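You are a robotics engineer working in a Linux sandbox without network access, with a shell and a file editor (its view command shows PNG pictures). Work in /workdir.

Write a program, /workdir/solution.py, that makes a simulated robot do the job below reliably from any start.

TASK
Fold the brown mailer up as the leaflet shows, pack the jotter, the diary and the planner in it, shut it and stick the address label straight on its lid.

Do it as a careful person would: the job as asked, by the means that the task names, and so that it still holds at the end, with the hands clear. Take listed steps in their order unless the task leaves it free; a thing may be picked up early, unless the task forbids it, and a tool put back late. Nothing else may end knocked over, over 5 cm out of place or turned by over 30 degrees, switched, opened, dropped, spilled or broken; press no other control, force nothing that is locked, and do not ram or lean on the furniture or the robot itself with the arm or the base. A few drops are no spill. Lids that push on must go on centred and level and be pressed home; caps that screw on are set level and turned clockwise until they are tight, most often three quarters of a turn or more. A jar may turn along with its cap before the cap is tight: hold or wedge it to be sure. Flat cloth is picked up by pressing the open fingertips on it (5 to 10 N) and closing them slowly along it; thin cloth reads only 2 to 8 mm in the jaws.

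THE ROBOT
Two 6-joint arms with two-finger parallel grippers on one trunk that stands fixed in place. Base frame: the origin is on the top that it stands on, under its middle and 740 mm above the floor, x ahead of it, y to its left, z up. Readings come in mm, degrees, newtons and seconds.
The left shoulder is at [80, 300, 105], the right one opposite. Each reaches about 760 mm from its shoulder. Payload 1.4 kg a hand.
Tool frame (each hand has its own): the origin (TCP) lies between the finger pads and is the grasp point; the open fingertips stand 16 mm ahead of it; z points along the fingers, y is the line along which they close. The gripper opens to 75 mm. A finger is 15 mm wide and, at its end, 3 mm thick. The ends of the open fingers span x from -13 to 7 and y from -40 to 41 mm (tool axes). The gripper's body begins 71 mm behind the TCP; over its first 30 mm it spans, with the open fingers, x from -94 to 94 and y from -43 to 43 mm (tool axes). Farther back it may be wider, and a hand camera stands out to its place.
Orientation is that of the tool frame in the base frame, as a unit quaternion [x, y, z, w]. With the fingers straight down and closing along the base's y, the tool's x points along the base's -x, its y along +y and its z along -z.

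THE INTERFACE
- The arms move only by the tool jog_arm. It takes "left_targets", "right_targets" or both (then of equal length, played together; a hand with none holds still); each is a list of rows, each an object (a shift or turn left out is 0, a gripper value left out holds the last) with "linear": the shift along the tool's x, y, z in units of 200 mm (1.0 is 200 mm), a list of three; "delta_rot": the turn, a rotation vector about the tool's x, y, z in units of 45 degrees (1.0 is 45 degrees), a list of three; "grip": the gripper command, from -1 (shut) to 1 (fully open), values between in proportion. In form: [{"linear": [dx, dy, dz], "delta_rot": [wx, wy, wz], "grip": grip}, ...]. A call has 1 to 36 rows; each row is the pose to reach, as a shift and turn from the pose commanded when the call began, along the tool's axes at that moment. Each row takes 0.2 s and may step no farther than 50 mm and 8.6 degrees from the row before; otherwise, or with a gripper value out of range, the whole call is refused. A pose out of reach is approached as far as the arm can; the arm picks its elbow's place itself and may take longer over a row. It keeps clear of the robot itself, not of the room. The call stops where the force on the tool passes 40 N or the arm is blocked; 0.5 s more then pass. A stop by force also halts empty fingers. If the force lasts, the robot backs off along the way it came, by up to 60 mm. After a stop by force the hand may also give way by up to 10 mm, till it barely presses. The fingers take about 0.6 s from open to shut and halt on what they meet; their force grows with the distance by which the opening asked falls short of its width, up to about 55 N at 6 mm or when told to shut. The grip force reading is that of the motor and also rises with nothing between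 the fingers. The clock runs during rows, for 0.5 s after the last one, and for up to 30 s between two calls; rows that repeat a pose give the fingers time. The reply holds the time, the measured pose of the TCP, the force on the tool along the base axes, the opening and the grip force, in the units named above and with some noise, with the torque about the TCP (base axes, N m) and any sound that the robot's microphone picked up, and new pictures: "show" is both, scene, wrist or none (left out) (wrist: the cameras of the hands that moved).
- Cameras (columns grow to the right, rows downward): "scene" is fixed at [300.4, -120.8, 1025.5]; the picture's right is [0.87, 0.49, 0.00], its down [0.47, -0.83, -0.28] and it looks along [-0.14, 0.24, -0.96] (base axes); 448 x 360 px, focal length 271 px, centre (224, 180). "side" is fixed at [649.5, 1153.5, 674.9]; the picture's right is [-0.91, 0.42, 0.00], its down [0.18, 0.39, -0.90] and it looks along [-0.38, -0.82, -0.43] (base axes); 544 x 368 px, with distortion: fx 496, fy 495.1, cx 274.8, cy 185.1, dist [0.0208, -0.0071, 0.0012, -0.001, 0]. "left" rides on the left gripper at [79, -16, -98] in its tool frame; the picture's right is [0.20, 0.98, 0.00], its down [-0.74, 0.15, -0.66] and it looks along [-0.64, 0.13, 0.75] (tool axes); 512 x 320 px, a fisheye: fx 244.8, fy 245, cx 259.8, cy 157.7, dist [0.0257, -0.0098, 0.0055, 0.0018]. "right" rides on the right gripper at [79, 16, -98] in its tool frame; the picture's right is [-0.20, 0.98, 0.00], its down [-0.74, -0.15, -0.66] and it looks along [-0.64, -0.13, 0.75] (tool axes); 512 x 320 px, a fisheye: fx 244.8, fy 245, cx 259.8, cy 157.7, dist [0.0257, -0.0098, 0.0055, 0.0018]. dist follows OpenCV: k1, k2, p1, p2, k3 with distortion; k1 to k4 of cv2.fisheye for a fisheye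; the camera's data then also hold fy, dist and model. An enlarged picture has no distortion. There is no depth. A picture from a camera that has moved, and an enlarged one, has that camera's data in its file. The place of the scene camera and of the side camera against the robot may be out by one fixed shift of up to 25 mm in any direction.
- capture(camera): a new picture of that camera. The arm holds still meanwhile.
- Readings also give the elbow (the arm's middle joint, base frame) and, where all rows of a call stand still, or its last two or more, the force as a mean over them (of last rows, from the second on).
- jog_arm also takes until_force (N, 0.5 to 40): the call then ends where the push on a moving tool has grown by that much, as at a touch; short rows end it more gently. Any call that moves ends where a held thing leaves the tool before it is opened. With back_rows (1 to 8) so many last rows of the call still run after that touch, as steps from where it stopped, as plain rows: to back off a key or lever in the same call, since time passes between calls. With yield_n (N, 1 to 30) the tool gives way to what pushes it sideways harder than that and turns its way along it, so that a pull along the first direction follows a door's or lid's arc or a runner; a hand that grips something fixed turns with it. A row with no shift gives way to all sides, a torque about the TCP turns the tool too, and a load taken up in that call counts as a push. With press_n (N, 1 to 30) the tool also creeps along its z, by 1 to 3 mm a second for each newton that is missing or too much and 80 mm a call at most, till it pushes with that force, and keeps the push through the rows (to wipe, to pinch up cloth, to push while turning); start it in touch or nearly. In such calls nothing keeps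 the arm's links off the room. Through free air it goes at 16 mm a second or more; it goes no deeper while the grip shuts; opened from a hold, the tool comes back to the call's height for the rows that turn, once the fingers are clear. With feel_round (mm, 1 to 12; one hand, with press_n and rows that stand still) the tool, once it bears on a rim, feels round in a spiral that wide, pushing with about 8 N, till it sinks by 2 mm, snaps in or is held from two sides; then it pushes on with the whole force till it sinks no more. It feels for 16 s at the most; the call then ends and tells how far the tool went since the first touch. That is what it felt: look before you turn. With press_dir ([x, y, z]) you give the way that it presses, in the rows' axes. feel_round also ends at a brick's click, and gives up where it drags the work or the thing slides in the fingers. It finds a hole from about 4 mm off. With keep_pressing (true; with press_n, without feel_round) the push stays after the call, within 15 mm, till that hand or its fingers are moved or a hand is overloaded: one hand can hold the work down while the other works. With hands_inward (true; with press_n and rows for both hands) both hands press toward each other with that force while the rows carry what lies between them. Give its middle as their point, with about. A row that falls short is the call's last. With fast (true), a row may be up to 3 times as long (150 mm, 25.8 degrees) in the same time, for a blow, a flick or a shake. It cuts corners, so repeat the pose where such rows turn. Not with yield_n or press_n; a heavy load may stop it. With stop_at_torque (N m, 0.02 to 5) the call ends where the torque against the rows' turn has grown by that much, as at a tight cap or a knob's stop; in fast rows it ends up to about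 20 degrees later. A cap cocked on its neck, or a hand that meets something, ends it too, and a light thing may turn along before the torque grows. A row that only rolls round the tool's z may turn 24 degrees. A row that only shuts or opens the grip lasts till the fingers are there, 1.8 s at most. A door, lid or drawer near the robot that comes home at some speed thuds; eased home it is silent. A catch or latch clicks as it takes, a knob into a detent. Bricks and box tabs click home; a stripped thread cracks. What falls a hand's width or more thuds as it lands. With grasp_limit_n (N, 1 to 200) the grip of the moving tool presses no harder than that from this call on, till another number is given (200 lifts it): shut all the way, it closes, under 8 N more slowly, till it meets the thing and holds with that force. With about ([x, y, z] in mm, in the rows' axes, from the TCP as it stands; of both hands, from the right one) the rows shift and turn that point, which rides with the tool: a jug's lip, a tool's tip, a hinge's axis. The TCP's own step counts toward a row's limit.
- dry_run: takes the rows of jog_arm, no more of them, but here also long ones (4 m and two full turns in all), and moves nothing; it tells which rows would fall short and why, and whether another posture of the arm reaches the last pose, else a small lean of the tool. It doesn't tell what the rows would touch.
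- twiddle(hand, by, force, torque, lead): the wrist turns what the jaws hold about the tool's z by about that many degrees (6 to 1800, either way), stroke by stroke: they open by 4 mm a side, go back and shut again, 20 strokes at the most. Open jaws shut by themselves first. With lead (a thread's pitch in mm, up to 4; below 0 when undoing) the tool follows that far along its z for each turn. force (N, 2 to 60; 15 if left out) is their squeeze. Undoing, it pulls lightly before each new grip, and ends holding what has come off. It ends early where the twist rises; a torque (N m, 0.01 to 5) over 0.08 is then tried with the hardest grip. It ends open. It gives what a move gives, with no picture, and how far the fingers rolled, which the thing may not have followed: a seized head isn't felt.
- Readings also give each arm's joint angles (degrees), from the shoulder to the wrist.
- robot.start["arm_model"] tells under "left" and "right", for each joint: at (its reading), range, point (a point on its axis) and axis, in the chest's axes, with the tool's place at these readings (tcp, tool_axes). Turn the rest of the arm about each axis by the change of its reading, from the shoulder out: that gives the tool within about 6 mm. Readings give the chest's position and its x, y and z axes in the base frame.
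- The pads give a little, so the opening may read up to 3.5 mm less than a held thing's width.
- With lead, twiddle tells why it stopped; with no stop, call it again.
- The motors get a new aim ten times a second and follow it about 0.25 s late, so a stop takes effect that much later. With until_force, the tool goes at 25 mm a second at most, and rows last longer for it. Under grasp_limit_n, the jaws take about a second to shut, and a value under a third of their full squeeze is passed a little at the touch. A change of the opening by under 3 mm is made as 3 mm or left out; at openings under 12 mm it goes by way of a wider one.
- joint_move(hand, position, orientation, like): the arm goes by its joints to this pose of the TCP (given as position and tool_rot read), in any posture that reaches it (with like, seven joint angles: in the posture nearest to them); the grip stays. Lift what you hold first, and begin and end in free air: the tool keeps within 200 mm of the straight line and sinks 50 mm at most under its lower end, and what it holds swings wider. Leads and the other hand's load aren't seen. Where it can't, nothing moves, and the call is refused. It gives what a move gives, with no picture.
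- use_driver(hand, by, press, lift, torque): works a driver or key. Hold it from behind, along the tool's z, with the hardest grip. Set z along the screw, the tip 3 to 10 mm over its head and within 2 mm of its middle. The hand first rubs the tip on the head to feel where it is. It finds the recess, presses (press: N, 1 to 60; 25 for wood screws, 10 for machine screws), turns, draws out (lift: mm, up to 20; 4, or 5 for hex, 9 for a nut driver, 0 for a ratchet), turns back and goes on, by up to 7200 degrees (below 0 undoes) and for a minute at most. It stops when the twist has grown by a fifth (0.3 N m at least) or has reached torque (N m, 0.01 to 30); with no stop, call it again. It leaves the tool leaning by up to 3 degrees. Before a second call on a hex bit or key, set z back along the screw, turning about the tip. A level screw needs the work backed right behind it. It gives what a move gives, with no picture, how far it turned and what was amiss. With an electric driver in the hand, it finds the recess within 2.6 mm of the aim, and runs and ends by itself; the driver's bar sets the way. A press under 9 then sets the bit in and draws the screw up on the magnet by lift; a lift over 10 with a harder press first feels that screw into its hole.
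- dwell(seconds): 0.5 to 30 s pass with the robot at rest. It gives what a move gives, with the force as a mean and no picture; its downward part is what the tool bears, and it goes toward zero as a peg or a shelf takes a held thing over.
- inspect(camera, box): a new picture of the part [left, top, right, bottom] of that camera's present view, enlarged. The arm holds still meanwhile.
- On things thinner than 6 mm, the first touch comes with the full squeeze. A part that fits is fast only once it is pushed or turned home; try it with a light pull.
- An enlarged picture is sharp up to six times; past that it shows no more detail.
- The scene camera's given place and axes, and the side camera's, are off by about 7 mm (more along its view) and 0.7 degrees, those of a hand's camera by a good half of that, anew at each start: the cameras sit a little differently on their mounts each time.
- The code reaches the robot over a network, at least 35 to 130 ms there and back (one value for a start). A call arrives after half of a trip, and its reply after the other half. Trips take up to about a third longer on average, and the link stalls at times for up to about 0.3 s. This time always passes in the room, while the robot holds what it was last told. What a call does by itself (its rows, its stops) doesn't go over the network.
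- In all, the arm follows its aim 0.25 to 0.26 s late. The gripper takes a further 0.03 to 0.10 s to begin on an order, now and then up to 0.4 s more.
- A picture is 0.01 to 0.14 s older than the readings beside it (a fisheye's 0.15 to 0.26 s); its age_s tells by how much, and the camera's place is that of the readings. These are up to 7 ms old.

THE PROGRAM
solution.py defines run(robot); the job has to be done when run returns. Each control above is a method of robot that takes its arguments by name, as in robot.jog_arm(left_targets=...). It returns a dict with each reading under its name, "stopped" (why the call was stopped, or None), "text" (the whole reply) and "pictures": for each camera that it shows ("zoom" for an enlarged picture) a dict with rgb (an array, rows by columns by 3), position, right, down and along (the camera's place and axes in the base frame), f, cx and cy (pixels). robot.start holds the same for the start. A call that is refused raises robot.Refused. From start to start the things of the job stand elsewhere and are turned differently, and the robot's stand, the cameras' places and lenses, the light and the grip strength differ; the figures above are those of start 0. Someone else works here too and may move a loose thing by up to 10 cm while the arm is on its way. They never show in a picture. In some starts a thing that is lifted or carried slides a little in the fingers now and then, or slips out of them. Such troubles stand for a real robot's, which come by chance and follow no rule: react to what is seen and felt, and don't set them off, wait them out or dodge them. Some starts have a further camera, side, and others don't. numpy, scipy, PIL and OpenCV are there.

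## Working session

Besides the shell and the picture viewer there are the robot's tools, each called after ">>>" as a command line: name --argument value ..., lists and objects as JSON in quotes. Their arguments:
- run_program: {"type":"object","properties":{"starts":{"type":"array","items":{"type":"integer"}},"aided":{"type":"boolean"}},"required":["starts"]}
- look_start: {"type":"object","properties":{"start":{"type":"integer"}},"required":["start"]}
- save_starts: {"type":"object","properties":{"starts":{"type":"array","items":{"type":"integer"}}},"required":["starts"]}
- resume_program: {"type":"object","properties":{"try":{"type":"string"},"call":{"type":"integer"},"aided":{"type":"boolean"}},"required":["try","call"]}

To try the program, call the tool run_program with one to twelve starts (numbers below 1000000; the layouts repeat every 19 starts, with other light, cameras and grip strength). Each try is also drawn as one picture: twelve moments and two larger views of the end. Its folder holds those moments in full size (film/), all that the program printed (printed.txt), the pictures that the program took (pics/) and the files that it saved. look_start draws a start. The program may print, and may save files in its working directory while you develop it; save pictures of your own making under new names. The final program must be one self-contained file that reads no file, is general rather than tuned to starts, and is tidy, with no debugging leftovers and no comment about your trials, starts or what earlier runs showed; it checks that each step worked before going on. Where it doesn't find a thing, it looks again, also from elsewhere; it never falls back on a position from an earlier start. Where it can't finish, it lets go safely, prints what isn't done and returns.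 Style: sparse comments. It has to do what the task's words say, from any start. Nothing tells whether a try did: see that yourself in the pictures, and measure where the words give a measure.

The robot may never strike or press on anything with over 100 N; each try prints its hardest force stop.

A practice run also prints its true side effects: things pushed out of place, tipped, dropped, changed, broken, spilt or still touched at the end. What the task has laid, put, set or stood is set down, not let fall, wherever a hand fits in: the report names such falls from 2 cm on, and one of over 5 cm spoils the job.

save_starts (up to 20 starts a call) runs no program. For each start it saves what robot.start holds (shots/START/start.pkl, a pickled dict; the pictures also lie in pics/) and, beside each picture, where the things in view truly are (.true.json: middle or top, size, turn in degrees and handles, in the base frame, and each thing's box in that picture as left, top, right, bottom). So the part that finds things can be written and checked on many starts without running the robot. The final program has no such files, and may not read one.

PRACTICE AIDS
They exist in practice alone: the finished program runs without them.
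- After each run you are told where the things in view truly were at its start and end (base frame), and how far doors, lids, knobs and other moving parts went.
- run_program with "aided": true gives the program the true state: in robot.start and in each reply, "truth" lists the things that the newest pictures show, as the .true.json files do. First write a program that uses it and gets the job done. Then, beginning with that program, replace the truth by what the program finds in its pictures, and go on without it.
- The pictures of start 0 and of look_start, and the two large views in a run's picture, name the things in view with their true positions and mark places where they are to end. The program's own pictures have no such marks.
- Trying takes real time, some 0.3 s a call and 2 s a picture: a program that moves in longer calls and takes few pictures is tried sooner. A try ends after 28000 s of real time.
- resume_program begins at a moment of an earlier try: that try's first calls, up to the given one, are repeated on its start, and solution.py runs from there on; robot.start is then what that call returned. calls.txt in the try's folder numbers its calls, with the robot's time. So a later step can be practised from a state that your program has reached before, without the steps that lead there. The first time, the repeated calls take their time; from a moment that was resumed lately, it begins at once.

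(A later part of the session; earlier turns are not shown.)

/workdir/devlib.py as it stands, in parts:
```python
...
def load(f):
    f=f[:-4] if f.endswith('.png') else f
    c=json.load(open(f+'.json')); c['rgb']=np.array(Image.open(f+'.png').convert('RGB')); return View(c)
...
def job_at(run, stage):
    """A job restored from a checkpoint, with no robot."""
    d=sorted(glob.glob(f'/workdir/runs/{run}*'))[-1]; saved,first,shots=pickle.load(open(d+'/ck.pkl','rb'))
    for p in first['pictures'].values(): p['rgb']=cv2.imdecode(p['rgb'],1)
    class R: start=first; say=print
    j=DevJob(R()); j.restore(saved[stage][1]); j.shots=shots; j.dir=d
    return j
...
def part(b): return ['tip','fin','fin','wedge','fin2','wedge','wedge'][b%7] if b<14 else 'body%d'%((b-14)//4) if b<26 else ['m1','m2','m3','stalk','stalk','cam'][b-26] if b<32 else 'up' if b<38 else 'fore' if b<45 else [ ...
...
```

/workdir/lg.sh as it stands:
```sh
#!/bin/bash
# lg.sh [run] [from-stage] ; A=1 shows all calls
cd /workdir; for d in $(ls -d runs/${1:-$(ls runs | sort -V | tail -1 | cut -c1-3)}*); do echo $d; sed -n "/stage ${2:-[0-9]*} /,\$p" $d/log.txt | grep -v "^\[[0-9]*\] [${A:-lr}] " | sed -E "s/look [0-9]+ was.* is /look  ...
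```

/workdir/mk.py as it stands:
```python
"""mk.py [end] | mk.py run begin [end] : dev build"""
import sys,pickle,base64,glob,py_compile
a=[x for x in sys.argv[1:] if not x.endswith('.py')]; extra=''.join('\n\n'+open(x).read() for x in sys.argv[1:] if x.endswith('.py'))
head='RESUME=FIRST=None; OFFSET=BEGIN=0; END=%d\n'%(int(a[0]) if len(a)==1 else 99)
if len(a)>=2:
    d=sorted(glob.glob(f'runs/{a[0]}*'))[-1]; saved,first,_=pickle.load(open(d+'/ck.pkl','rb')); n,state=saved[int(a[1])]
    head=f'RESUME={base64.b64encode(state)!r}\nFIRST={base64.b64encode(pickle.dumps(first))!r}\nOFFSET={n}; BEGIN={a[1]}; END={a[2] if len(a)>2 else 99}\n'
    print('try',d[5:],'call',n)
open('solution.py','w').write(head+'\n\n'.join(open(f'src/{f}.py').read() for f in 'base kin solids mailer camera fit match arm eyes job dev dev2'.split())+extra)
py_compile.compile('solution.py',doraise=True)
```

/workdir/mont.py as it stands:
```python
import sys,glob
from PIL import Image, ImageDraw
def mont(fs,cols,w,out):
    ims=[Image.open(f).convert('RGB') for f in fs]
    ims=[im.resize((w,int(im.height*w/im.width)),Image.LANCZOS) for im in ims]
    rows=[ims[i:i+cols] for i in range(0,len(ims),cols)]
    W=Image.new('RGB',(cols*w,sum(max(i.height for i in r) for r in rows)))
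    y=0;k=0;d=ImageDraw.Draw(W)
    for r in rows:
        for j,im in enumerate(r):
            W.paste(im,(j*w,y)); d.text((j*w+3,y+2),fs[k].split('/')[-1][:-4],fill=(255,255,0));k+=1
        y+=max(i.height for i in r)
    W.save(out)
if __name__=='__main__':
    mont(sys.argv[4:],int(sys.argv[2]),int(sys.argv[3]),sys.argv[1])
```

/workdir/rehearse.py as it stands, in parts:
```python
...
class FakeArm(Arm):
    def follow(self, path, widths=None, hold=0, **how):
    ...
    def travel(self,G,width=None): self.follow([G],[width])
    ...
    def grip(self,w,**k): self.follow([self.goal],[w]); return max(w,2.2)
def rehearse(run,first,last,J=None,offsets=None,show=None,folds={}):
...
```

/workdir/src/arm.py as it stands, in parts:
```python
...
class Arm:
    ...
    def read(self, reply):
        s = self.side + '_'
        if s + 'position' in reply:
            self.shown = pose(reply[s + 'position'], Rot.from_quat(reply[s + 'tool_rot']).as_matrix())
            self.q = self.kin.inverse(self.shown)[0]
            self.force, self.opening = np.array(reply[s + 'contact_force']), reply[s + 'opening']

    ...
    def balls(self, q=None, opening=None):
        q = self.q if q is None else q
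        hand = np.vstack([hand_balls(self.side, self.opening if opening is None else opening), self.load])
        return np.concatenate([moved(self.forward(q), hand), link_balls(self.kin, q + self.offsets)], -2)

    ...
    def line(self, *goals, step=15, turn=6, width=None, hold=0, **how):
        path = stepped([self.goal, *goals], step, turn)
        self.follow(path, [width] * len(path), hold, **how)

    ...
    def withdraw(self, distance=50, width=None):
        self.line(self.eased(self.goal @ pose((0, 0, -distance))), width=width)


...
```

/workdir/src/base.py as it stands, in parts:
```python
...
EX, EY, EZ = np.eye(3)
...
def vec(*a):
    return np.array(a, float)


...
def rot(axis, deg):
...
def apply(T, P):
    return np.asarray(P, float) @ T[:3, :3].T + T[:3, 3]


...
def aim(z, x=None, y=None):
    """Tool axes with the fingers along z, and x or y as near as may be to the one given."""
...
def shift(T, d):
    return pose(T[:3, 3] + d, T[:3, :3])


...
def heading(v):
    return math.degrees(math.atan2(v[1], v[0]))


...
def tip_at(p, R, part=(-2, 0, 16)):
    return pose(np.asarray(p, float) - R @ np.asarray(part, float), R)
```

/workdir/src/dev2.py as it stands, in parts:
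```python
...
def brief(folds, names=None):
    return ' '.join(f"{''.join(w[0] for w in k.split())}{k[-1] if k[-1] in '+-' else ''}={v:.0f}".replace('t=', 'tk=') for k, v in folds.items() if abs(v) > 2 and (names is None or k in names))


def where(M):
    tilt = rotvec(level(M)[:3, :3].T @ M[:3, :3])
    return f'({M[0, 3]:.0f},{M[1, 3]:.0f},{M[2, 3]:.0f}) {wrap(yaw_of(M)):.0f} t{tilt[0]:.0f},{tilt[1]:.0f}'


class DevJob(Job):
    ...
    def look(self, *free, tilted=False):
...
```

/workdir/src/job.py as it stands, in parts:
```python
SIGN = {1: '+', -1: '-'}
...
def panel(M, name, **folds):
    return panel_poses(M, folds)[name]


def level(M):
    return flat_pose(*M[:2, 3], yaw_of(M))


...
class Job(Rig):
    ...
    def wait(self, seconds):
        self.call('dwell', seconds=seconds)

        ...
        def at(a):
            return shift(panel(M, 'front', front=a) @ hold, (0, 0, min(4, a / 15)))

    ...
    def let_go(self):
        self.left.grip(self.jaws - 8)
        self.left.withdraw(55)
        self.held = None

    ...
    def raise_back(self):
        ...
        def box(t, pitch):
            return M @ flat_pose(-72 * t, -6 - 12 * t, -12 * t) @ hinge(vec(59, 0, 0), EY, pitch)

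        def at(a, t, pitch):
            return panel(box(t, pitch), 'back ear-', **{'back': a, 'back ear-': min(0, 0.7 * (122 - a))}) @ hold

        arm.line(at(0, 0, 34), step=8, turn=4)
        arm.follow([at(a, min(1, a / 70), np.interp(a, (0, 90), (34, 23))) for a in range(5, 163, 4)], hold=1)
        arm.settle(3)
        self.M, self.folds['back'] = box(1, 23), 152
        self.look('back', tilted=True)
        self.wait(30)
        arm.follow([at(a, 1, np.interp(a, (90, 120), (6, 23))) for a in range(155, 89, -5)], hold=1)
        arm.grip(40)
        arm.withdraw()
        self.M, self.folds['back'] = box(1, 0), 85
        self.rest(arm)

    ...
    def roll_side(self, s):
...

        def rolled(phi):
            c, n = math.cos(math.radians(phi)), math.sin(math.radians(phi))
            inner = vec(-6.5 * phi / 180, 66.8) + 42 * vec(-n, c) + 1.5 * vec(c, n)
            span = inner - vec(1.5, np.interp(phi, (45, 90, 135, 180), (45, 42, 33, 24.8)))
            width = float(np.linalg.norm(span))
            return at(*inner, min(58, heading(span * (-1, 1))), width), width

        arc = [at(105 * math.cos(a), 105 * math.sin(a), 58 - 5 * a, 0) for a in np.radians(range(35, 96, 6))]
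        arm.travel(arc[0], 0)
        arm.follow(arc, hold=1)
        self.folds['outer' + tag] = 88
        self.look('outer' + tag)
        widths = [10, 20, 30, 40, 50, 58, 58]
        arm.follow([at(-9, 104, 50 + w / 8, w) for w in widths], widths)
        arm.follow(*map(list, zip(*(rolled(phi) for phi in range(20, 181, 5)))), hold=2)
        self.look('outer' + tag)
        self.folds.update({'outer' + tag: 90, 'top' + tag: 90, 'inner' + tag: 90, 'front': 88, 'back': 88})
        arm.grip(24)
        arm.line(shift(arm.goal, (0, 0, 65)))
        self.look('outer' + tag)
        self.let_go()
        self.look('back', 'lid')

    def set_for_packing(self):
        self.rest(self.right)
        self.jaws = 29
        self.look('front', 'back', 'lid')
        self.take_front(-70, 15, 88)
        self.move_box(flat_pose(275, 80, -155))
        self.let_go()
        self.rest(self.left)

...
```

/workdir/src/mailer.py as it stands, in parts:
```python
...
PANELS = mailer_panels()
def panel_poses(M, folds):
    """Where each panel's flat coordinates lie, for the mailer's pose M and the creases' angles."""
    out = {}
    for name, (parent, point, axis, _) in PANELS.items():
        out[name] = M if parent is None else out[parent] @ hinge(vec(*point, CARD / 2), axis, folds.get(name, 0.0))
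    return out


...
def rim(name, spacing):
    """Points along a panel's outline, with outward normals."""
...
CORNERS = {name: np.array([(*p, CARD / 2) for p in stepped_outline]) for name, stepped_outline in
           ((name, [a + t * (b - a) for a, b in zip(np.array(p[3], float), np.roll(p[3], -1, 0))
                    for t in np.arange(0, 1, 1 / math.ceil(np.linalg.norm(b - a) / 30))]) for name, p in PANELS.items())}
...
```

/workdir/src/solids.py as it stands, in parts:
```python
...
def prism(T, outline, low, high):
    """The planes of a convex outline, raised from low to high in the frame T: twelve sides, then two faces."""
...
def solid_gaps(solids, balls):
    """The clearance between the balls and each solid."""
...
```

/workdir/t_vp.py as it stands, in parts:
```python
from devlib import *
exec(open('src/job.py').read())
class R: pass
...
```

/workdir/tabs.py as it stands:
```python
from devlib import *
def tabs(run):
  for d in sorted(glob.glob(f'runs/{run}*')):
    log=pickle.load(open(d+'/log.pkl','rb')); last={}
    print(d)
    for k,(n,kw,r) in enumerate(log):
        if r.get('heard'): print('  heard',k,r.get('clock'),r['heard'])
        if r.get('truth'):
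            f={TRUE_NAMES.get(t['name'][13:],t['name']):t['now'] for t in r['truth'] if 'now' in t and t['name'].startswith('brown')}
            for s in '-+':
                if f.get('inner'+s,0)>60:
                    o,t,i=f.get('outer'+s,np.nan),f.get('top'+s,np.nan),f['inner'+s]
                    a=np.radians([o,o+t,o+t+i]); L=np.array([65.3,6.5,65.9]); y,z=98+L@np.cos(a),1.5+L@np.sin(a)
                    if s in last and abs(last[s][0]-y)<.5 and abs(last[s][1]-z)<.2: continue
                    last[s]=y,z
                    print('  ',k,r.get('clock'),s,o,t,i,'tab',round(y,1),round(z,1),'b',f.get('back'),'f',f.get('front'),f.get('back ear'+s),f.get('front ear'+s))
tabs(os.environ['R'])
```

>>> resume_program --try "068_start13" --call 190 --aided true

```text
start 13: the program ran to its end; ended at 563 s after 23 calls; force stops 0; side effects: order front is still touched; picture: runs/069_start13/film.png
truly, at the start (base frame, mm): brown mailer middle [225.0, 146.0, 2.0], turned 63.0 degrees; jotter middle [309.0, -163.0, 8.0], turned 114.0 degrees; brown mailer inside top [222.0, 148.0, 3.0], turned 63.0 degrees; diary middle [193.0, -162.0, 8.0], turned 112.0 degrees; planner middle [48.0, -132.0, 8.0], turned 107.0 degrees; address label middle [215.0, 479.0, 75.0], turned 105.0 degrees; brown mailer right inner wall middle [316.0, 327.0, 2.0], turned to 0.0 degrees (shut 90.0, open 0.0); brown mailer right front ear middle [360.0, 214.0, 2.0], turned to -0.0 degrees (shut 90.0, open 0.0); brown mailer right wall top middle [300.0, 295.0, 2.0], turned to 0.0 degrees (shut 90.0, open 0.0); brown mailer right outer wall middle [284.0, 263.0, 2.0], turned to -0.0 degrees (shut 90.0, open 0.0); spare roller middle [258.0, -350.0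, 17.0], turned 90.0 degrees; brown mailer right back ear middle [199.0, 295.0, 2.0], turned to 0.0 degrees (shut 90.0, open 0.0); brown mailer front wall middle [307.0, 105.0, 2.0], turned to 0.0 degrees (shut 90.0, open 0.0); worn roller middle [198.0, -500.0, 99.0], turned 90.0 degrees; nylon spacer middle [198.0, -500.0, 76.0], turned 90.0 degrees; rubber roller middle [198.0, -500.0, 53.0], turned 90.0 degrees
truly, at the end (base frame, mm): brown mailer middle [267.0, 153.0, 2.0], turned 55.0 degrees; jotter middle [347.0, -247.0, 8.0], turned 180.0 degrees; brown mailer inside top [264.0, 155.0, 3.0], turned 55.0 degrees; diary middle [348.0, -348.0, 8.0], turned -1.0 degrees; planner middle [348.0, -444.0, 8.0], turned -1.0 degrees; address label middle [215.0, 479.0, 75.0], turned 105.0 degrees; brown mailer left wall top middle [212.0, 75.0, 67.0], turned to 83.4 degrees (shut 90.0, open 0.0); brown mailer right front ear middle [389.0, 215.0, 33.0], turned to -12.9 degrees (shut 90.0, open 0.0); brown mailer left inner wall middle [215.0, 78.0, 35.0], turned to 95.9 degrees (shut 90.0, open 0.0); brown mailer left outer wall middle [211.0, 72.0, 34.0], turned to 89.6 degrees (shut 90.0, open 0.0); brown mailer left front ear middle [239.0, 56.0, 33.0], turned to 89.5 degrees (shut 90.0, open 0.0); brown mailer front wall middle [315.0, 119.0, 34.0], turned to 90.0 degrees (shut 90.0, open 0.0); brown mailer left back ear middle [185.0, 95.0, 34.0], turned to 89.5 degrees (shut 90.0, open 0.0); brown mailer left lid wing middle [148.0, 101.0, 124.0], turned to 2.4 degrees (shut 90.0, open 0.0); brown mailer right outer wall middle [342.0, 260.0, 2.0], turned to 0.2 degrees (shut 90.0, open 0.0); brown mailer right wall top middle [363.0, 290.0, 2.0], turned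 to 1.1 degrees (shut 90.0, open 0.0)
truly, parts that move: brown mailer right inner wall turns from 90 (shut) to 0 (open) degrees: 0 at the start, -0.1 to 1.7 on the way, 1.2 at the end; brown mailer right front ear turns from 90 (shut) to 0 (open) degrees: -0 at the start, -16.7 to -0 on the way, -12.9 at the end; brown mailer right wall top turns from 90 (shut) to 0 (open) degrees: 0 at the start, 0 to 2.3 on the way, 1.1 at the end; brown mailer right outer wall turns from 90 (shut) to 0 (open) degrees: -0 at the start, -0 to 5.1 on the way, 0.2 at the end; brown mailer right back ear turns from 90 (shut) to 0 (open) degrees: 0 at the start, -28.1 to 1.2 on the way, -14.8 at the end; brown mailer front wall turns from 90 (shut) to 0 (open) degrees: 0 at the start, 0 to 112.4 on the way, 90 at the end; brown mailer back wall turns from 90 (shut) to 0 (open) degrees: -0.5 at the start, -1.1 to 149.9 on the way, 87.9 at the end; brown mailer left front ear turns from 90 (shut) to 0 (open) degrees: -16.7 at the start, -16.7 to 164.5 on the way, 89.5 at the end
```

```bash
cd /workdir && A=x ./lg.sh 069 11 | tail -19 | cut -c1-130;  R=069 python3 - < tabs.py | head -20
```

```text
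[195] r 543.4 [222, 62, 114] e [-2, -1, 1] 1 F [-2, -3, 1] o 0.0 
[196] r 545.4 [216, 54, 96] e [2, 4, 10] 2 F [0, -1, 4] o 58.2 
[197] r 549.8 [229, 78, 72] e [-2, 2, 5] 1 F [-1, -4, 1] o 49.6 
[198] # look (268,157,0) -34 t0,0 f=90 b=86 o-=91 fe-=104 be-=100 t-=77 l=-5 w-=2 i-=11
[199] r 551.9 [229, 79, 62] e [-1, 3, 6] 1 F [-2, -3, 5] o 40.6 
[200] # look (268,157,0) -34 t0,0 f=90 b=86 o-=91 fe-=104 be-=99 t-=85 l=-5 w-=2 i-=30
[201] r 554.1 [229, 78, 48] e [0, 3, 5] 1 F [1, 3, 4] o 29.4 
[202] # look (268,158,0) -34 t0,0 f=90 b=86 fe-=95 be-=92 t-=99 l=-5 w-=2 i-=51
[203] r 555.7 [228, 76, 44] e [0, 3, 9] 1 F [-2, -2, 12] o 22.4 
[204] # look (268,158,0) -34 t0,0 f=90 b=86 fe-=93 be-=91 t-=98 i-=61
[205] r 557.4 [225, 73, 43] e [1, 5, 14] 2 F [0, -1, 22] o 15.7 
[206] # look (268,158,0) -34 t0,0 f=90 b=86 fe-=92 be-=91 t-=73 l=-5 w-=2 i-=98
[207] ! 558.6 [223, 71, 40] e [-1, 2, 10] 1 F [-2, -1, 14] o 8.6 {'heard': 'click, click'}
[208] # look (268,158,0) -34 t0,-0 f=90 b=87 t-=84 l=-4 w-=2 i-=97
[209] r 560.2 [223, 70, 39] e [-1, 2, 14] 1 F [0, -1, 24] o 8.6 
[210] # look (268,158,0) -34 t0,-0 f=90 b=87 t-=84 l=-4 w-=2 i-=97
[211] r 561.3 [223, 69, 28] e [-1, 0, 3] 0 F [-1, 0, 2] o 23.7 
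[212] r 563.0 [223, 70, 100] e [-1, 2, 1] 0 F [0, -1, -2] o 23.7 
[213] # look (267,157,0) -34 t0,0 f=90 b=88 t-=83 l=-4 w-=2 i-=96
runs/069_start13
   13 555.7 - 90.3 98.5 61.1 tab 68.6 3.9 b 86.2 f 90.2 91.2 93.3
   15 557.4 - 89.6 78.2 90.8 tab 79.1 3.6 b None f 90.2 91.0 91.8
   16 None - 90.3 73.3 98.1 tab 81.9 3.4 b None f 90.2 91.1 91.8
  heard 17 558.6 click, click
   17 558.6 - 89.6 83.5 96.9 tab 92.0 1.7 b None f 90.0 89.5 89.5
   21 561.3 - 89.6 83.4 95.9 tab 90.7 1.7 b 87.9 f 90.0 89.5 89.5
```

```bash
cd /workdir && python3 mk.py 065_start13 11 12 exp/r1.py
```

```text
try 065_start13 call 188
```

>>> resume_program --try "065_start13" --call 188 --aided true

```text
start 13: the program ran to its end; ended at 562 s after 23 calls; force stops 0; side effects: order front is still touched; order left inner is still touched; picture: runs/070_start13/film.png
truly, at the start (base frame, mm): brown mailer middle [225.0, 146.0, 2.0], turned 63.0 degrees; jotter middle [309.0, -163.0, 8.0], turned 114.0 degrees; brown mailer inside top [222.0, 148.0, 3.0], turned 63.0 degrees; diary middle [193.0, -162.0, 8.0], turned 112.0 degrees; planner middle [48.0, -132.0, 8.0], turned 107.0 degrees; address label middle [215.0, 479.0, 75.0], turned 105.0 degrees; brown mailer right inner wall middle [316.0, 327.0, 2.0], turned to 0.0 degrees (shut 90.0, open 0.0); brown mailer right front ear middle [360.0, 214.0, 2.0], turned to -0.0 degrees (shut 90.0, open 0.0); brown mailer right wall top middle [300.0, 295.0, 2.0], turned to 0.0 degrees (shut 90.0, open 0.0); brown mailer right outer wall middle [284.0, 263.0, 2.0], turned to -0.0 degrees (shut 90.0, open 0.0); spare roller middle [258.0, -350.0, 17.0], turned 90.0 degrees; brown mailer right back ear middle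 [199.0, 295.0, 2.0], turned to 0.0 degrees (shut 90.0, open 0.0); brown mailer front wall middle [307.0, 105.0, 2.0], turned to 0.0 degrees (shut 90.0, open 0.0); worn roller middle [198.0, -500.0, 99.0], turned 90.0 degrees; nylon spacer middle [198.0, -500.0, 76.0], turned 90.0 degrees; rubber roller middle [198.0, -500.0, 53.0], turned 90.0 degrees
truly, at the end (base frame, mm): brown mailer middle [260.0, 151.0, 3.0], turned 56.0 degrees; jotter middle [347.0, -247.0, 8.0], turned 180.0 degrees; brown mailer inside top [256.0, 154.0, 5.0], turned 56.0 degrees; diary middle [348.0, -348.0, 8.0], turned -1.0 degrees; planner middle [348.0, -444.0, 8.0], turned -1.0 degrees; address label middle [215.0, 479.0, 75.0], turned 105.0 degrees; brown mailer left inner wall middle [202.0, 68.0, 74.0], turned to 63.4 degrees (shut 90.0, open 0.0); brown mailer right front ear middle [382.0, 214.0, 32.0], turned to -12.8 degrees (shut 90.0, open 0.0); brown mailer left wall top middle [184.0, 42.0, 62.0], turned to 45.4 degrees (shut 90.0, open 0.0); brown mailer left front ear middle [233.0, 55.0, 36.0], turned to 89.5 degrees (shut 90.0, open 0.0); brown mailer left outer wall middle [194.0, 55.0, 32.0], turned to 55.9 degrees (shut 90.0, open 0.0); brown mailer left back ear middle [175.0, 94.0, 39.0], turned to 88.5 degrees (shut 90.0, open 0.0); brown mailer front wall middle [309.0, 118.0, 35.0], turned to 90.0 degrees (shut 90.0, open 0.0); brown mailer right outer wall middle [334.0, 259.0, 2.0], turned to 0.9 degrees (shut 90.0, open 0.0); brown mailer left lid wing middle [127.0, 110.0, 124.0], turned to 1.3 degrees (shut 90.0, open 0.0); brown mailer right wall top middle [354.0, 289.0, 2.0], turned to 1.0 degrees (shut 90.0, open 0.0)
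truly, parts that move: brown mailer right inner wall turns from 90 (shut) to 0 (open) degrees: 0 at the start, 0 to 1.2 on the way, 1.1 at the end; brown mailer right front ear turns from 90 (shut) to 0 (open) degrees: -0 at the start, -12.8 to -0 on the way, -12.8 at the end; brown mailer right wall top turns from 90 (shut) to 0 (open) degrees: 0 at the start, 0 to 1.1 on the way, 1 at the end; brown mailer right outer wall turns from 90 (shut) to 0 (open) degrees: -0 at the start, -0 to 0.9 on the way, 0.9 at the end; brown mailer right back ear turns from 90 (shut) to 0 (open) degrees: 0 at the start, -8.6 to 0 on the way, -8.6 at the end; brown mailer front wall turns from 90 (shut) to 0 (open) degrees: 0 at the start, 0 to 90.1 on the way, 90 at the end; brown mailer back wall turns from 90 (shut) to 0 (open) degrees: 81 at the start, 81 to 83 on the way, 82.9 at the end; brown mailer right lid wing turns from 90 (shut) to 0 (open) degrees: 0.5 at the start, 0.5 to 0.5 on the way, 0.5 at the end
```

```bash
cd /workdir && A=x ./lg.sh 070 11 | tail -16 | cut -c1-130;  R=070 python3 - < tabs.py | head -20; python3 mont.py v/a.png 2 640 $(ls runs/068_start13/pics/*zoom.png | head -2)
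```

```text
[196] # look (263,158,0) -34 t0,-0 f=90 b=82 o-=91 fe-=105 be-=96 t-=74 l=-8 i-=15
[197] r 550.7 [222, 81, 61] e [-3, 4, 5] 2 F [-1, -3, 5] o 40.6 
[198] # look (262,158,0) -34 t-0,-0 f=90 b=82 o-=91 fe-=105 be-=96 t-=80 l=-8 i-=39
[199] r 552.9 [223, 79, 46] e [-1, 2, 4] 1 F [-1, -2, 2] o 28.8 
[200] # look (262,158,0) -34 t0,0 f=90 b=83 fe-=96 be-=93 t-=79 i-=74
[201] r 554.5 [221, 76, 39] e [-1, 2, 4] 1 F [-2, -2, 1] o 20.5 
[202] # look (262,158,0) -34 t0,-0 f=90 b=83 fe-=91 t-=80 i-=87
[203] ! 556.4 [217, 73, 37] e [-2, 4, 7] 1 F [1, 2, -1] o 10.2 {'stopped': 'stopped in row 4 (right hand): the held thing left the
[204] # look (262,158,0) -34 t0,0 f=90 b=83 t-=69 i-=109
[205] r 557.4 [218, 71, 35] e [-1, 2, 6] 1 F [1, 1, 8] o 9.0 
[206] # look (262,158,0) -34 t0,0 f=90 b=83 t-=70 i-=110
[207] r 558.9 [217, 71, 34] e [-2, 2, 10] 1 F [0, 1, 17] o 9.0 
[208] # look (262,158,0) -34 t0,0 f=90 b=83 t-=70 i-=110
[209] r 560.1 [219, 71, 26] e [0, 2, 2] 0 F [0, -1, 0] o 24.0 
[210] r 561.7 [218, 68, 98] e [-1, -1, -1] 0 F [0, -1, -2] o 23.7 
[211] # look (260,155,2) -34 t-1,0 f=90 b=81 o-=56 be-=88 t-=45 l=-9 i-=63
runs/070_start13
   11 552.9 - 90.3 78.5 74.1 tab 61.3 9.4 b 82.7 f 90.0 92.9 96.1
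   13 554.5 - 89.1 80.1 86.6 tab 76.5 4.1 b 83.0 f 90.0 89.6 91.2
   15 556.4 - 89.9 69.3 109.2 tab 90.2 3.2 b 83.0 f 90.0 89.6 89.6
   17 557.4 - 90.0 69.5 110.5 tab 91.9 3.2 b 82.9 f 90.1 89.6 89.6
   21 560.1 - 89.4 70.5 101.8 tab 83.1 3.8 b 82.9 f 90.1 89.5 89.5
   22 561.7 - 56.0 45.4 63.4 tab 69.6 79.3 b None f 90.0 88.5 89.5
```

View /workdir/v/a.png

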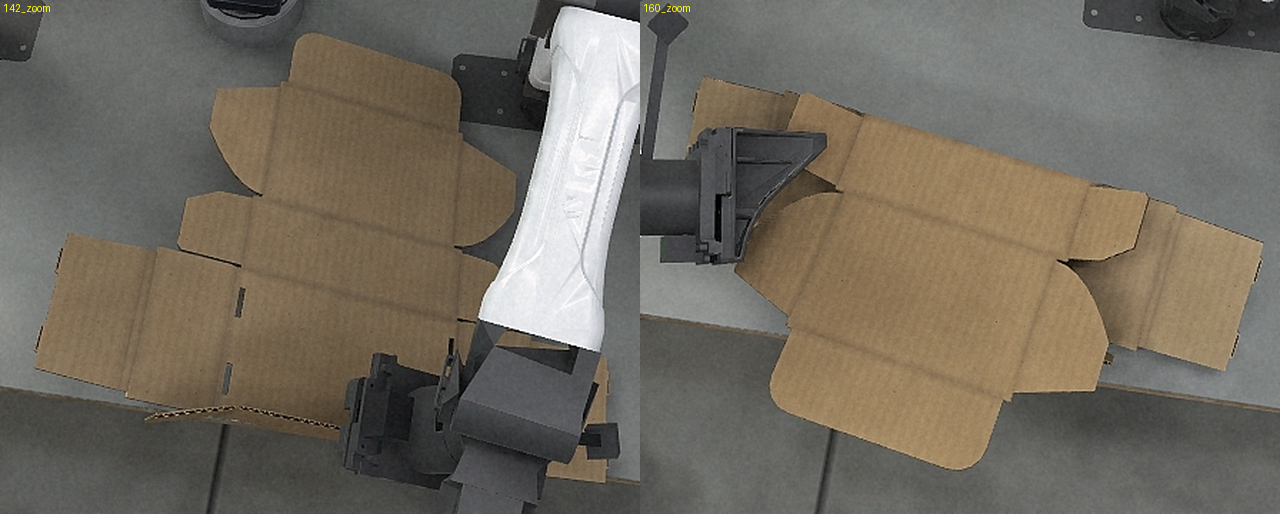

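```bash
cd /workdir && cat > /tmp/a.py <<'E'
from devlib import *
for run,k,idx in (('068',6,1),('065_start13',6,None)):
    j=job_at(run,k); log=pickle.load(open(j.dir+'/log.pkl','rb'))
    sh=[s for s in j.shots if s['stage'].startswith('raise_back')][1]
    off=sh['n']-1-(114 if run=='068' else 0)
    for n,kw,r in log[:off+1]:
        for a in j.arms: a.read(r)
    M,f=sh['M'],sh['folds']; P=panel_poses(M,f); b=j.right.balls()[:32]
    print(run,where(M),brief(f))
    for n in PANELS:
        S=[prism(P[n],PANELS[n][3],0,3)]
        g=np.array([solid_gaps(S,b[i:i+1])[0] for i in range(32)])
        if g.min()<12: print('  ',n,round(g.min()),part(int(g.argmin())),int(g.argmin()))
    print('  table',(b[:,2]-b[:,3]).min().round(), 'lowest', {n:round(apply(P[n],CORNERS[n])[:,2].min()) for n in PANELS if apply(P[n],CORNERS[n])[:,2].min()<8})
    for a in ('lid','wing-','wing+'):
        for c in ('front','front ear-','front ear+'):
            pts=np.c_[apply(P[c],np.array(rim(c,3)[0])+(0,0,1.5)),np.full(len(rim(c,3)[0]),1.5)]
            g=solid_gaps([prism(P[a],PANELS[a][3],0,3)],pts)[0]
            if g<15: print('  ',a,c,round(g))
E
python3 - < /tmp/a.py
```

```text
068 (291,126,37) -9 t4,30 o+=4 f=104 b=150 fe+=-17 o-=5 fe-=-7 be-=-27 l=-8
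   front ear- 10 wedge 13
   back ear- -11 fin 2
   wing- 4 wedge 6
   outer- 5 tip 7
  table 31.0 lowest {'base': 2, 'front': 2, 'front ear-': 0, 'outer-': 1, 'top-': 4, 'inner-': 4}
   lid front 2
   lid front ear- 8
   lid front ear+ 8
   wing- front 2
   wing- front ear- 4
   wing+ front 2
   wing+ front ear+ 4
065_start13 (288,128,33) -8 t0,33 o+=5 f=88 b=145 fe+=-17 o-=5 fe-=-6 be-=-19 l=-9
   back ear- -10 fin 1
   wing- 1 wedge 13
   outer- 12 tip 7
  table 44.0 lowest {'base': 1, 'front': 1, 'front ear+': -4, 'outer+': 1, 'front ear-': 0, 'outer-': 1, 'top-': 8}
```

```bash
cd /workdir && python3 - <<'E'
s=open('src/job.py').read()
a=s.index("        def at(a, t, pitch):\n            return panel(box(t, pitch), 'back ear-'")
b=s.index("        arm.grip(40)\n        arm.withdraw()\n        self.M, self.folds['back'] = box(1, 0), 85")
s=s[:a]+'''        def at(a, t, pitch):
            return panel(box(t, pitch), 'back ear-', **{'back': a, 'back ear-': np.interp(a, (122, 162), (0, -28))}) @ hold

        arm.line(at(0, 0, 34), step=8, turn=4)
        arm.follow([at(a, min(1, a / 70), np.interp(a, (0, 90, 130, 173), (34, 23, 21, 7))) for a in range(5, 174, 4)], hold=3)
        self.M, self.folds['back'] = box(1, 15), 154
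        self.look('back', tilted=True)
        self.wait(30)
        arm.follow([at(a, 1, np.interp(a, (90, 120, 130, 173), (6, 21, 21, 7))) for a in range(170, 89, -5)], hold=1)
'''+s[b:]
a=s.index("        def rolled(phi):")
b=s.index("    def set_for_packing")
s=s[:a]+'''        def rolled(phi):
            c, n = math.cos(math.radians(phi)), math.sin(math.radians(phi))
            inner = vec(-6.5 * phi / 180, 66.8) + np.interp(phi, (70, 110, 180), (42, 34, 52)) * vec(-n, c) + 1.5 * vec(c, n)
            span = inner - vec(1.5, np.interp(phi, (45, 90, 135, 180), (45, 42, 33, 14.8)))
            width = float(np.linalg.norm(span))
            return at(*inner, min(58, heading(span * (-1, 1))), width), width

        arc = [at(105 * math.cos(a), 105 * math.sin(a), 58 - 5 * a, 0) for a in np.radians(range(35, 96, 6))]
        arm.travel(arc[0], 0)
        arm.follow(arc, hold=1)
        self.folds['outer' + tag] = 88
        widths = [10, 20, 30, 40, 50, 58, 58]
        arm.follow([at(-9, 104, 50 + w / 8, w) for w in widths], widths)
        arm.follow(*map(list, zip(*(rolled(phi) for phi in range(20, 181, 5)))))
        arm.grip(0, hold=2)
        self.look('outer' + tag)
        self.folds.update({'outer' + tag: 90, 'top' + tag: 90, 'inner' + tag: 90, 'front': 88, 'back': 88})
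        arm.grip(24)
        arm.line(shift(arm.goal, (0, 0, 75)))
        self.let_go()
        self.look('back', 'lid')

'''+s[b:]
open('src/job.py','w').write(s)
E
cat > /tmp/a.py <<'E'
from rehearse import *
for run in ('065_start13','065_start8','065_start15'): rehearse(run,5,5)
E
python3 - < /tmp/a.py; python3 mk.py 065_start13 5 18
```

```text
5 raise_back [] body=-4wing- gap=182 ml=7[2, 15, 80, 81, 57, -86] mr=5[67, -26, 170, -39, 93, -96]
5 raise_back [] body=-4wing- gap=182 ml=7[3, 16, 79, 81, 58, -89] mr=5[66, -28, 170, -36, 91, -101]
5 raise_back [] body=-4wing- gap=182 ml=7[1, 16, 79, 81, 55, -90] mr=5[66, -27, 170, -38, 90, -103]
try 065_start13 call 114
```

>>> resume_program --try "065_start13" --call 114 --aided true

```text
start 13: the program ran to its end; ended at 732 s after 150 calls; force stops 0; side effects: none; picture: runs/071_start13/film.png
truly, at the start (base frame, mm): brown mailer middle [225.0, 146.0, 2.0], turned 63.0 degrees; jotter middle [309.0, -163.0, 8.0], turned 114.0 degrees; brown mailer inside top [222.0, 148.0, 3.0], turned 63.0 degrees; diary middle [193.0, -162.0, 8.0], turned 112.0 degrees; planner middle [48.0, -132.0, 8.0], turned 107.0 degrees; address label middle [215.0, 479.0, 75.0], turned 105.0 degrees; brown mailer right inner wall middle [316.0, 327.0, 2.0], turned to 0.0 degrees (shut 90.0, open 0.0); brown mailer right front ear middle [360.0, 214.0, 2.0], turned to -0.0 degrees (shut 90.0, open 0.0); brown mailer right wall top middle [300.0, 295.0, 2.0], turned to 0.0 degrees (shut 90.0, open 0.0); brown mailer right outer wall middle [284.0, 263.0, 2.0], turned to -0.0 degrees (shut 90.0, open 0.0); spare roller middle [258.0, -350.0, 17.0], turned 90.0 degrees; brown mailer right back ear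 middle [199.0, 295.0, 2.0], turned to 0.0 degrees (shut 90.0, open 0.0); brown mailer front wall middle [307.0, 105.0, 2.0], turned to 0.0 degrees (shut 90.0, open 0.0); worn roller middle [198.0, -500.0, 99.0], turned 90.0 degrees; nylon spacer middle [198.0, -500.0, 76.0], turned 90.0 degrees; rubber roller middle [198.0, -500.0, 53.0], turned 90.0 degrees
truly, at the end (base frame, mm): brown mailer middle [276.0, 140.0, 2.0], turned -103.0 degrees; jotter middle [347.0, -247.0, 8.0], turned 180.0 degrees; brown mailer inside top [280.0, 139.0, 3.0], turned -103.0 degrees; diary middle [348.0, -348.0, 8.0], turned -1.0 degrees; planner middle [348.0, -444.0, 8.0], turned -1.0 degrees; address label middle [215.0, 479.0, 75.0], turned 105.0 degrees; brown mailer right inner wall middle [252.0, 36.0, 68.0], turned to 58.9 degrees (shut 90.0, open 0.0); brown mailer right wall top middle [245.0, 5.0, 56.0], turned to 53.9 degrees (shut 90.0, open 0.0); brown mailer left wall top middle [296.0, 232.0, 67.0], turned to 80.3 degrees (shut 90.0, open 0.0); brown mailer left front ear middle [265.0, 239.0, 32.0], turned to 89.6 degrees (shut 90.0, open 0.0); brown mailer right front ear middle [223.0, 54.0, 32.0], turned to 89.6 degrees (shut 90.0, open 0.0); brown mailer right lid wing middle [311.0, 18.0, 124.0], turned to 0.0 degrees (shut 90.0, open 0.0); brown mailer right outer wall middle [250.0, 24.0, 27.0], turned to 51.5 degrees (shut 90.0, open 0.0); brown mailer right back ear middle [286.0, 40.0, 32.0], turned to 89.4 degrees (shut 90.0, open 0.0); brown mailer left inner wall middle [296.0, 229.0, 36.0], turned to 99.0 degrees (shut 90.0, open 0.0); brown mailer left outer wall middle [297.0, 236.0, 34.0], turned to 89.7 degrees (shut 90.0, open 0.0)
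truly, parts that move: brown mailer right inner wall turns from 90 (shut) to 0 (open) degrees: 0 at the start, -0.1 to 111.3 on the way, 58.9 at the end; brown mailer right front ear turns from 90 (shut) to 0 (open) degrees: -0 at the start, -16.7 to 164.5 on the way, 89.6 at the end; brown mailer right wall top turns from 90 (shut) to 0 (open) degrees: 0 at the start, 0 to 77.6 on the way, 53.9 at the end; brown mailer right outer wall turns from 90 (shut) to 0 (open) degrees: -0 at the start, -0 to 90.6 on the way, 51.5 at the end; brown mailer right back ear turns from 90 (shut) to 0 (open) degrees: 0 at the start, -11.3 to 164.6 on the way, 89.4 at the end; brown mailer front wall turns from 90 (shut) to 0 (open) degrees: 0 at the start, 0 to 93.5 on the way, 90.5 at the end; brown mailer back wall turns from 90 (shut) to 0 (open) degrees: -0.5 at the start, -1.1 to 146.4 on the way, 91.1 at the end; brown mailer left front ear turns from 90 (shut) to 0 (open) degrees: -16.7 at the start, -16.7 to 166.4 on the way, 89.6 at the end
```

```bash
cd /workdir && A=x N=20 ./lg.sh 071 5 | tail -7| cut -c1-130; ./lg.sh 071 6 | grep -E "stage 1[0167]" -A5 | cut -c1-110 | head -50;  R=071 python3 - < tabs.py | head -20
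```

```text
[127] r 339.1 [241, -3, 65] e [1, 0, 31] 26 F [-2, -2, 3] o 2.2 
[128] r 341.7 [249, 6, 62] e [9, 9, 29] 15 F [0, -6, 20] o 2.6 
[129] # look (286,137,26) -7 t1,24 f=89 b=146 o-=6 fe-=-8 be-=-16 l=-9
[131] r 376.8 [200, -1, 55] e [1, -2, -3] 1 F [-2, -2, 0] o 1.9 
[132] r 377.8 [201, -1, 55] e [1, -2, -2] 0 F [-2, 0, 1] o 40.0 
[133] r 379.2 [194, -44, 77] e [1, 1, 0] 0 F [1, 1, -1] o 40.0 
[134] r 386.8 [500, -269, 191] e [0, 1, 1] 1 F [1, 1, 0] o 40.0 
[171] #### stage 10 right_back[-1]
[173] # look (275,147,0) 4 t-0,-0 f=79 b=70 o-=48 be-=94
[176] # look (275,148,2) 4 t-0,2 f=82 b=92 o-=48 be-=94 l=4 w-=13
[178] # look (275,148,0) 4 t-0,-0 f=80 b=86 o-=47 l=-3
[183] # look (263,153,0) -34 t-0,-0 f=79 b=85 fe-=100 l=-3
[186] #### stage 11 roll_side[-1]
[187] # look (263,153,0) -34 t0,-0 f=90 b=83 fe-=100 l=-4
[192] ! 549.9 [221, 67, 36] e [-1, 1, 7] 1 F [-1, 0, -1] o 10.2 {'stopped': 'stopped in row 33 (right hand): t
[194] # look (265,154,0) -34 t0,-0 f=90 b=88 t-=81 i-=100
[199] # look (265,154,0) -34 t0,-0 f=90 b=88 t-=80 l=-4 i-=99
[199] #### stage 12 hold_for[1]
--
[238] #### stage 16 right_back[1]
[240] # look (275,145,0) 169 t-0,1 o+=44 f=90 b=89 t-=80 l=-4 i-=99
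[243] # look (274,144,1) 168 t0,2 o+=44 f=90 b=91 be+=99 t-=80 w+=8 i-=99
[245] # look (274,144,1) 168 t0,1 t+=2 o+=44 f=90 b=91 t-=80 l=-3 i-=99
[247] # look (276,143,0) 168 t-0,-0 o+=43 f=90 b=91 t-=80 l=-3 i-=99
[252] #### stage 17 roll_side[1]
[253] # look (275,143,0) 168 t0,0 t+=3 o+=43 f=90 b=91 t-=80 l=-4 i-=99
[259] # look (277,145,0) 168 t-0,-0 i+=111 t+=69 f=90 b=91 t-=80 i-=99
[264] # look (276,144,0) 168 t-0,-0 i+=59 t+=54 o+=52 f=91 b=91 t-=80 l=-5 i-=99
runs/071_start13
  heard 78 549.9 click, click
   78 549.9 - 89.7 80.2 99.1 tab 90.8 2.0 b 85.5 f 89.8 89.5 89.5
   79 551.1 - 89.7 80.8 99.6 tab 92.0 2.0 b 87.5 f 89.9 89.5 89.5
   81 552.3 - 89.6 80.4 98.9 tab 90.8 2.0 b 87.8 f 89.9 89.5 89.5
   143 725.1 + 89.8 77.6 91.4 tab 79.1 3.6 b None f 90.0 92.4 92.2
   144 726.3 + 90.0 68.7 111.3 tab 91.9 3.3 b None f 90.0 89.6 89.6
   146 727.7 + 89.3 74.2 97.7 tab 82.5 3.5 b None f 90.0 89.5 89.6
```

```bash
cd /workdir && cat > exp/r1.py <<'E'
def roll_side(self, s):
    self.look('outer' + SIGN[s])
    arm, M, tag = self.right, level(self.M), SIGN[s]

    def at(u, z, lean, width):
        R = rot(EX, -s * lean) @ rot(EY, np.interp(lean, (15, 58), (19, 30))) @ aim(-EZ, x=EX)
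        return M @ tip_at((6, s * (98 + u), z), R, (-2, -s * np.sign(R[1, 1]) * width / 2, 16))

    def rolled(phi):
        c, n = math.cos(math.radians(phi)), math.sin(math.radians(phi))
        r = np.interp(phi, (40, 150), (30, 44))
        inner = vec(-6.5 * phi / 180, 66.8) + r * vec(-n, c) + 1.5 * vec(c, n)
        span = inner - vec(1.5, np.interp(phi, (45, 90, 135, 180), (45, 42, 33, 22.8)))
        width = float(np.linalg.norm(span))
        return at(*inner, min(58, heading(span * (-1, 1))), width), width

    arc = [at(105 * math.cos(a), 105 * math.sin(a), 58 - 5 * a, 0) for a in np.radians(range(35, 96, 6))]
    arm.travel(arc[0], 0)
    arm.follow(arc, hold=1)
    self.folds['outer' + tag] = 88
    widths = [10, 20, 30, 40, 50, 52, 52]
    arm.follow([at(-9, 104 - w / 8, 50 + w / 8, w) for w in widths], widths)
    for a, b in ((20, 90), (95, 120), (125, 150), (155, 180)):
        arm.follow(*map(list, zip(*(rolled(phi) for phi in range(a, b + 1, 5)))), hold=1)
        self.look('outer' + tag)
    G = arm.goal
    arm.grip(0)
    self.look('outer' + tag)
    arm.grip(0, grasp_limit_n=12, hold=3)
    self.look('outer' + tag)
    for d in (6, 12, 18):
        arm.line(shift(G, (0, 0, -d)), step=2, hold=1)
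        self.look('outer' + tag)
    arm.grip(24, grasp_limit_n=200)
    arm.line(shift(G, (0, 0, 70)))
    self.look('outer' + tag)
Job.roll_side = roll_side
E
python3 mk.py 071 17 18 exp/r1.py;  A=x ./lg.sh 071 17 | cut -c1-130
```

```text
try 071_start13 call 252
runs/071_start13
[252] #### stage 17 roll_side[1]
[253] # look (275,143,0) 168 t0,0 t+=3 o+=43 f=90 b=91 t-=80 l=-4 i-=99
[254] r 712.9 [218, -45, 67] e [-1, -1, -1] 0 F [0, 0, 0] o 0.0 
[255] r 715.9 [238, 46, 111] e [-1, -3, -3] 0 F [-1, -5, 0] o 0.0 
[256] r 717.9 [237, 36, 94] e [2, 2, 7] 2 F [0, -2, 2] o 58.2 
[257] r 725.1 [245, 55, 41] e [3, 2, 12] 2 F [-2, -3, 24] o 16.0 
[258] r 726.3 [244, 52, 41] e [2, -1, 12] 1 F [0, 0, 22] o 8.6 
[259] # look (277,145,0) 168 t-0,-0 i+=111 t+=69 f=90 b=91 t-=80 i-=99
[260] r 727.7 [244, 53, 32] e [2, 0, 2] 1 F [0, 0, 2] o 23.7 
[261] r 729.3 [243, 53, 103] e [0, 0, -1] 0 F [0, 0, -2] o 23.4 
[262] l 730.3 [232, 222, 45] e [0, 0, 1] 1 F [1, 1, 1] o 51.8 
[263] l 731.7 [236, 243, 96] e [-1, 1, 0] 1 F [-1, -1, -2] o 51.8 
[264] # look (276,144,0) 168 t-0,-0 i+=59 t+=54 o+=52 f=91 b=91 t-=80 l=-5 i-=99
```

>>> resume_program --try "071_start13" --call 252 --aided true

```text
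start 13: the program ran to its end; ended at 742 s after 26 calls; force stops 0; side effects: order front is still touched; picture: runs/072_start13/film.png
truly, at the start (base frame, mm): brown mailer middle [225.0, 146.0, 2.0], turned 63.0 degrees; jotter middle [309.0, -163.0, 8.0], turned 114.0 degrees; brown mailer inside top [222.0, 148.0, 3.0], turned 63.0 degrees; diary middle [193.0, -162.0, 8.0], turned 112.0 degrees; planner middle [48.0, -132.0, 8.0], turned 107.0 degrees; address label middle [215.0, 479.0, 75.0], turned 105.0 degrees; brown mailer right inner wall middle [316.0, 327.0, 2.0], turned to 0.0 degrees (shut 90.0, open 0.0); brown mailer right front ear middle [360.0, 214.0, 2.0], turned to -0.0 degrees (shut 90.0, open 0.0); brown mailer right wall top middle [300.0, 295.0, 2.0], turned to 0.0 degrees (shut 90.0, open 0.0); brown mailer right outer wall middle [284.0, 263.0, 2.0], turned to -0.0 degrees (shut 90.0, open 0.0); spare roller middle [258.0, -350.0, 17.0], turned 90.0 degrees; brown mailer right back ear middle [199.0, 295.0, 2.0], turned to 0.0 degrees (shut 90.0, open 0.0); brown mailer front wall middle [307.0, 105.0, 2.0], turned to 0.0 degrees (shut 90.0, open 0.0); worn roller middle [198.0, -500.0, 99.0], turned 90.0 degrees; nylon spacer middle [198.0, -500.0, 76.0], turned 90.0 degrees; rubber roller middle [198.0, -500.0, 53.0], turned 90.0 degrees
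truly, at the end (base frame, mm): brown mailer middle [276.0, 141.0, 2.0], turned -102.0 degrees; jotter middle [347.0, -247.0, 8.0], turned 180.0 degrees; brown mailer inside top [280.0, 140.0, 3.0], turned -102.0 degrees; diary middle [348.0, -348.0, 8.0], turned -1.0 degrees; planner middle [348.0, -444.0, 8.0], turned -1.0 degrees; address label middle [215.0, 479.0, 75.0], turned 105.0 degrees; brown mailer left front ear middle [264.0, 241.0, 33.0], turned to 89.5 degrees (shut 90.0, open 0.0); brown mailer right wall top middle [255.0, 48.0, 67.0], turned to 80.4 degrees (shut 90.0, open 0.0); brown mailer left inner wall middle [296.0, 230.0, 36.0], turned to 99.2 degrees (shut 90.0, open 0.0); brown mailer left wall top middle [296.0, 234.0, 67.0], turned to 80.0 degrees (shut 90.0, open 0.0); brown mailer left outer wall middle [297.0, 237.0, 34.0], turned to 89.7 degrees (shut 90.0, open 0.0); brown mailer right inner wall middle [256.0, 52.0, 36.0], turned to 98.9 degrees (shut 90.0, open 0.0); brown mailer front wall middle [218.0, 154.0, 34.0], turned to 90.0 degrees (shut 90.0, open 0.0); brown mailer right outer wall middle [255.0, 45.0, 34.0], turned to 89.6 degrees (shut 90.0, open 0.0); brown mailer right front ear middle [224.0, 55.0, 33.0], turned to 89.5 degrees (shut 90.0, open 0.0); brown mailer right lid wing middle [315.0, 18.0, 124.0], turned to 5.0 degrees (shut 90.0, open 0.0)
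truly, parts that move: brown mailer right inner wall turns from 90 (shut) to 0 (open) degrees: 0 at the start, -0.1 to 109.7 on the way, 98.9 at the end; brown mailer right front ear turns from 90 (shut) to 0 (open) degrees: -0 at the start, -16.7 to 169.5 on the way, 89.5 at the end; brown mailer right wall top turns from 90 (shut) to 0 (open) degrees: 0 at the start, 0 to 98.9 on the way, 80.4 at the end; brown mailer right outer wall turns from 90 (shut) to 0 (open) degrees: -0 at the start, -0 to 90.7 on the way, 89.6 at the end; brown mailer right back ear turns from 90 (shut) to 0 (open) degrees: 0 at the start, -11.3 to 166.6 on the way, 89.5 at the end; brown mailer front wall turns from 90 (shut) to 0 (open) degrees: 0 at the start, 0 to 93.5 on the way, 90 at the end; brown mailer back wall turns from 90 (shut) to 0 (open) degrees: -0.5 at the start, -1.1 to 146.4 on the way, 90.8 at the end; brown mailer left front ear turns from 90 (shut) to 0 (open) degrees: -16.7 at the start, -16.7 to 166.4 on the way, 89.5 at the end
```

```bash
cd /workdir && A=x ./lg.sh 072 17 | tail -22 | sed -E 's/\(.*\) 1.. t[-0-9,]+ //; s/t-=80|i-=99|l=-.//g' | cut -c1-130;  R=072 python3 - < tabs.py | head -20
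```

```text
[257] r 719.2 [235, 36, 89] e [2, 2, 6] 1 F [0, -1, 4] o 53.1 
[258] r 723.1 [243, 62, 69] e [2, 1, 2] 2 F [0, -3, 2] o 50.2 
[259] # look i+=10 t+=80 o+=91 f=90 b=88 fe+=104 be+=104  
[260] r 725.2 [245, 65, 60] e [3, 1, 4] 1 F [-1, -5, 3] o 42.2 
[261] # look i+=30 t+=88 o+=91 f=90 b=88 fe+=102 be+=101  
[262] r 727.9 [244, 63, 46] e [2, 1, 2] 1 F [0, 2, 2] o 27.8 
[263] # look i+=54 t+=99 f=90 b=88 fe+=94 be+=93  
[264] ! 731.5 [242, 54, 40] e [2, 2, 3] 1 F [1, 1, -1] o 9.9 {'stopped': 'stopped in row 7 (right hand): the held thing left the t
[265] # look i+=110 t+=69 f=90 b=88  
[266] r 733.0 [242, 53, 40] e [2, 1, 2] 1 F [-1, -2, 4] o 8.6 
[267] # look i+=108 t+=72 f=90 b=88  
[268] r 734.5 [242, 53, 40] e [1, 1, 2] 1 F [1, 3, 6] o 9.0 
[269] # look i+=108 t+=72 f=90 b=88  
[270] r 736.1 [241, 53, 38] e [1, 0, 7] 1 F [0, 2, 14] o 9.0 
[271] # look i+=107 t+=73 f=90 b=88  
[272] ! 737.7 [242, 52, 34] e [2, 0, 9] 1 F [-1, -1, 19] o 9.3 {'heard': 'click, click'}
[273] # look i+=100 t+=80 f=90 b=89  
[274] r 739.3 [242, 52, 28] e [2, 0, 9] 1 F [-1, -1, 19] o 9.3 
[275] # look i+=100 t+=80 f=90 b=89  
[276] r 740.5 [241, 51, 20] e [0, -1, 1] 1 F [0, 0, 2] o 24.3 
[277] r 742.3 [242, 53, 106] e [1, 1, -2] 0 F [0, -2, -1] o 24.3 
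[278] # look i+=99 t+=80 f=90 b=89   w+=5 
runs/072_start13
   0 704.0 - 89.7 80.1 99.2 tab 90.8 2.1 b 90.8 f 90.6 89.5 89.6
   12 731.5 + 89.9 69.2 109.7 tab 90.7 3.2 b None f 90.0 89.6 89.6
   14 733.0 + 89.9 72.4 107.8 tab 92.0 2.9 b None f 90.1 89.6 89.6
  heard 20 737.7 click, click
   20 737.7 + 89.7 80.4 99.9 tab 91.9 2.0 b None f 90.0 89.5 89.5
   24 740.5 + 89.6 80.4 98.9 tab 90.8 2.0 b None f 90.0 89.5 89.5
```

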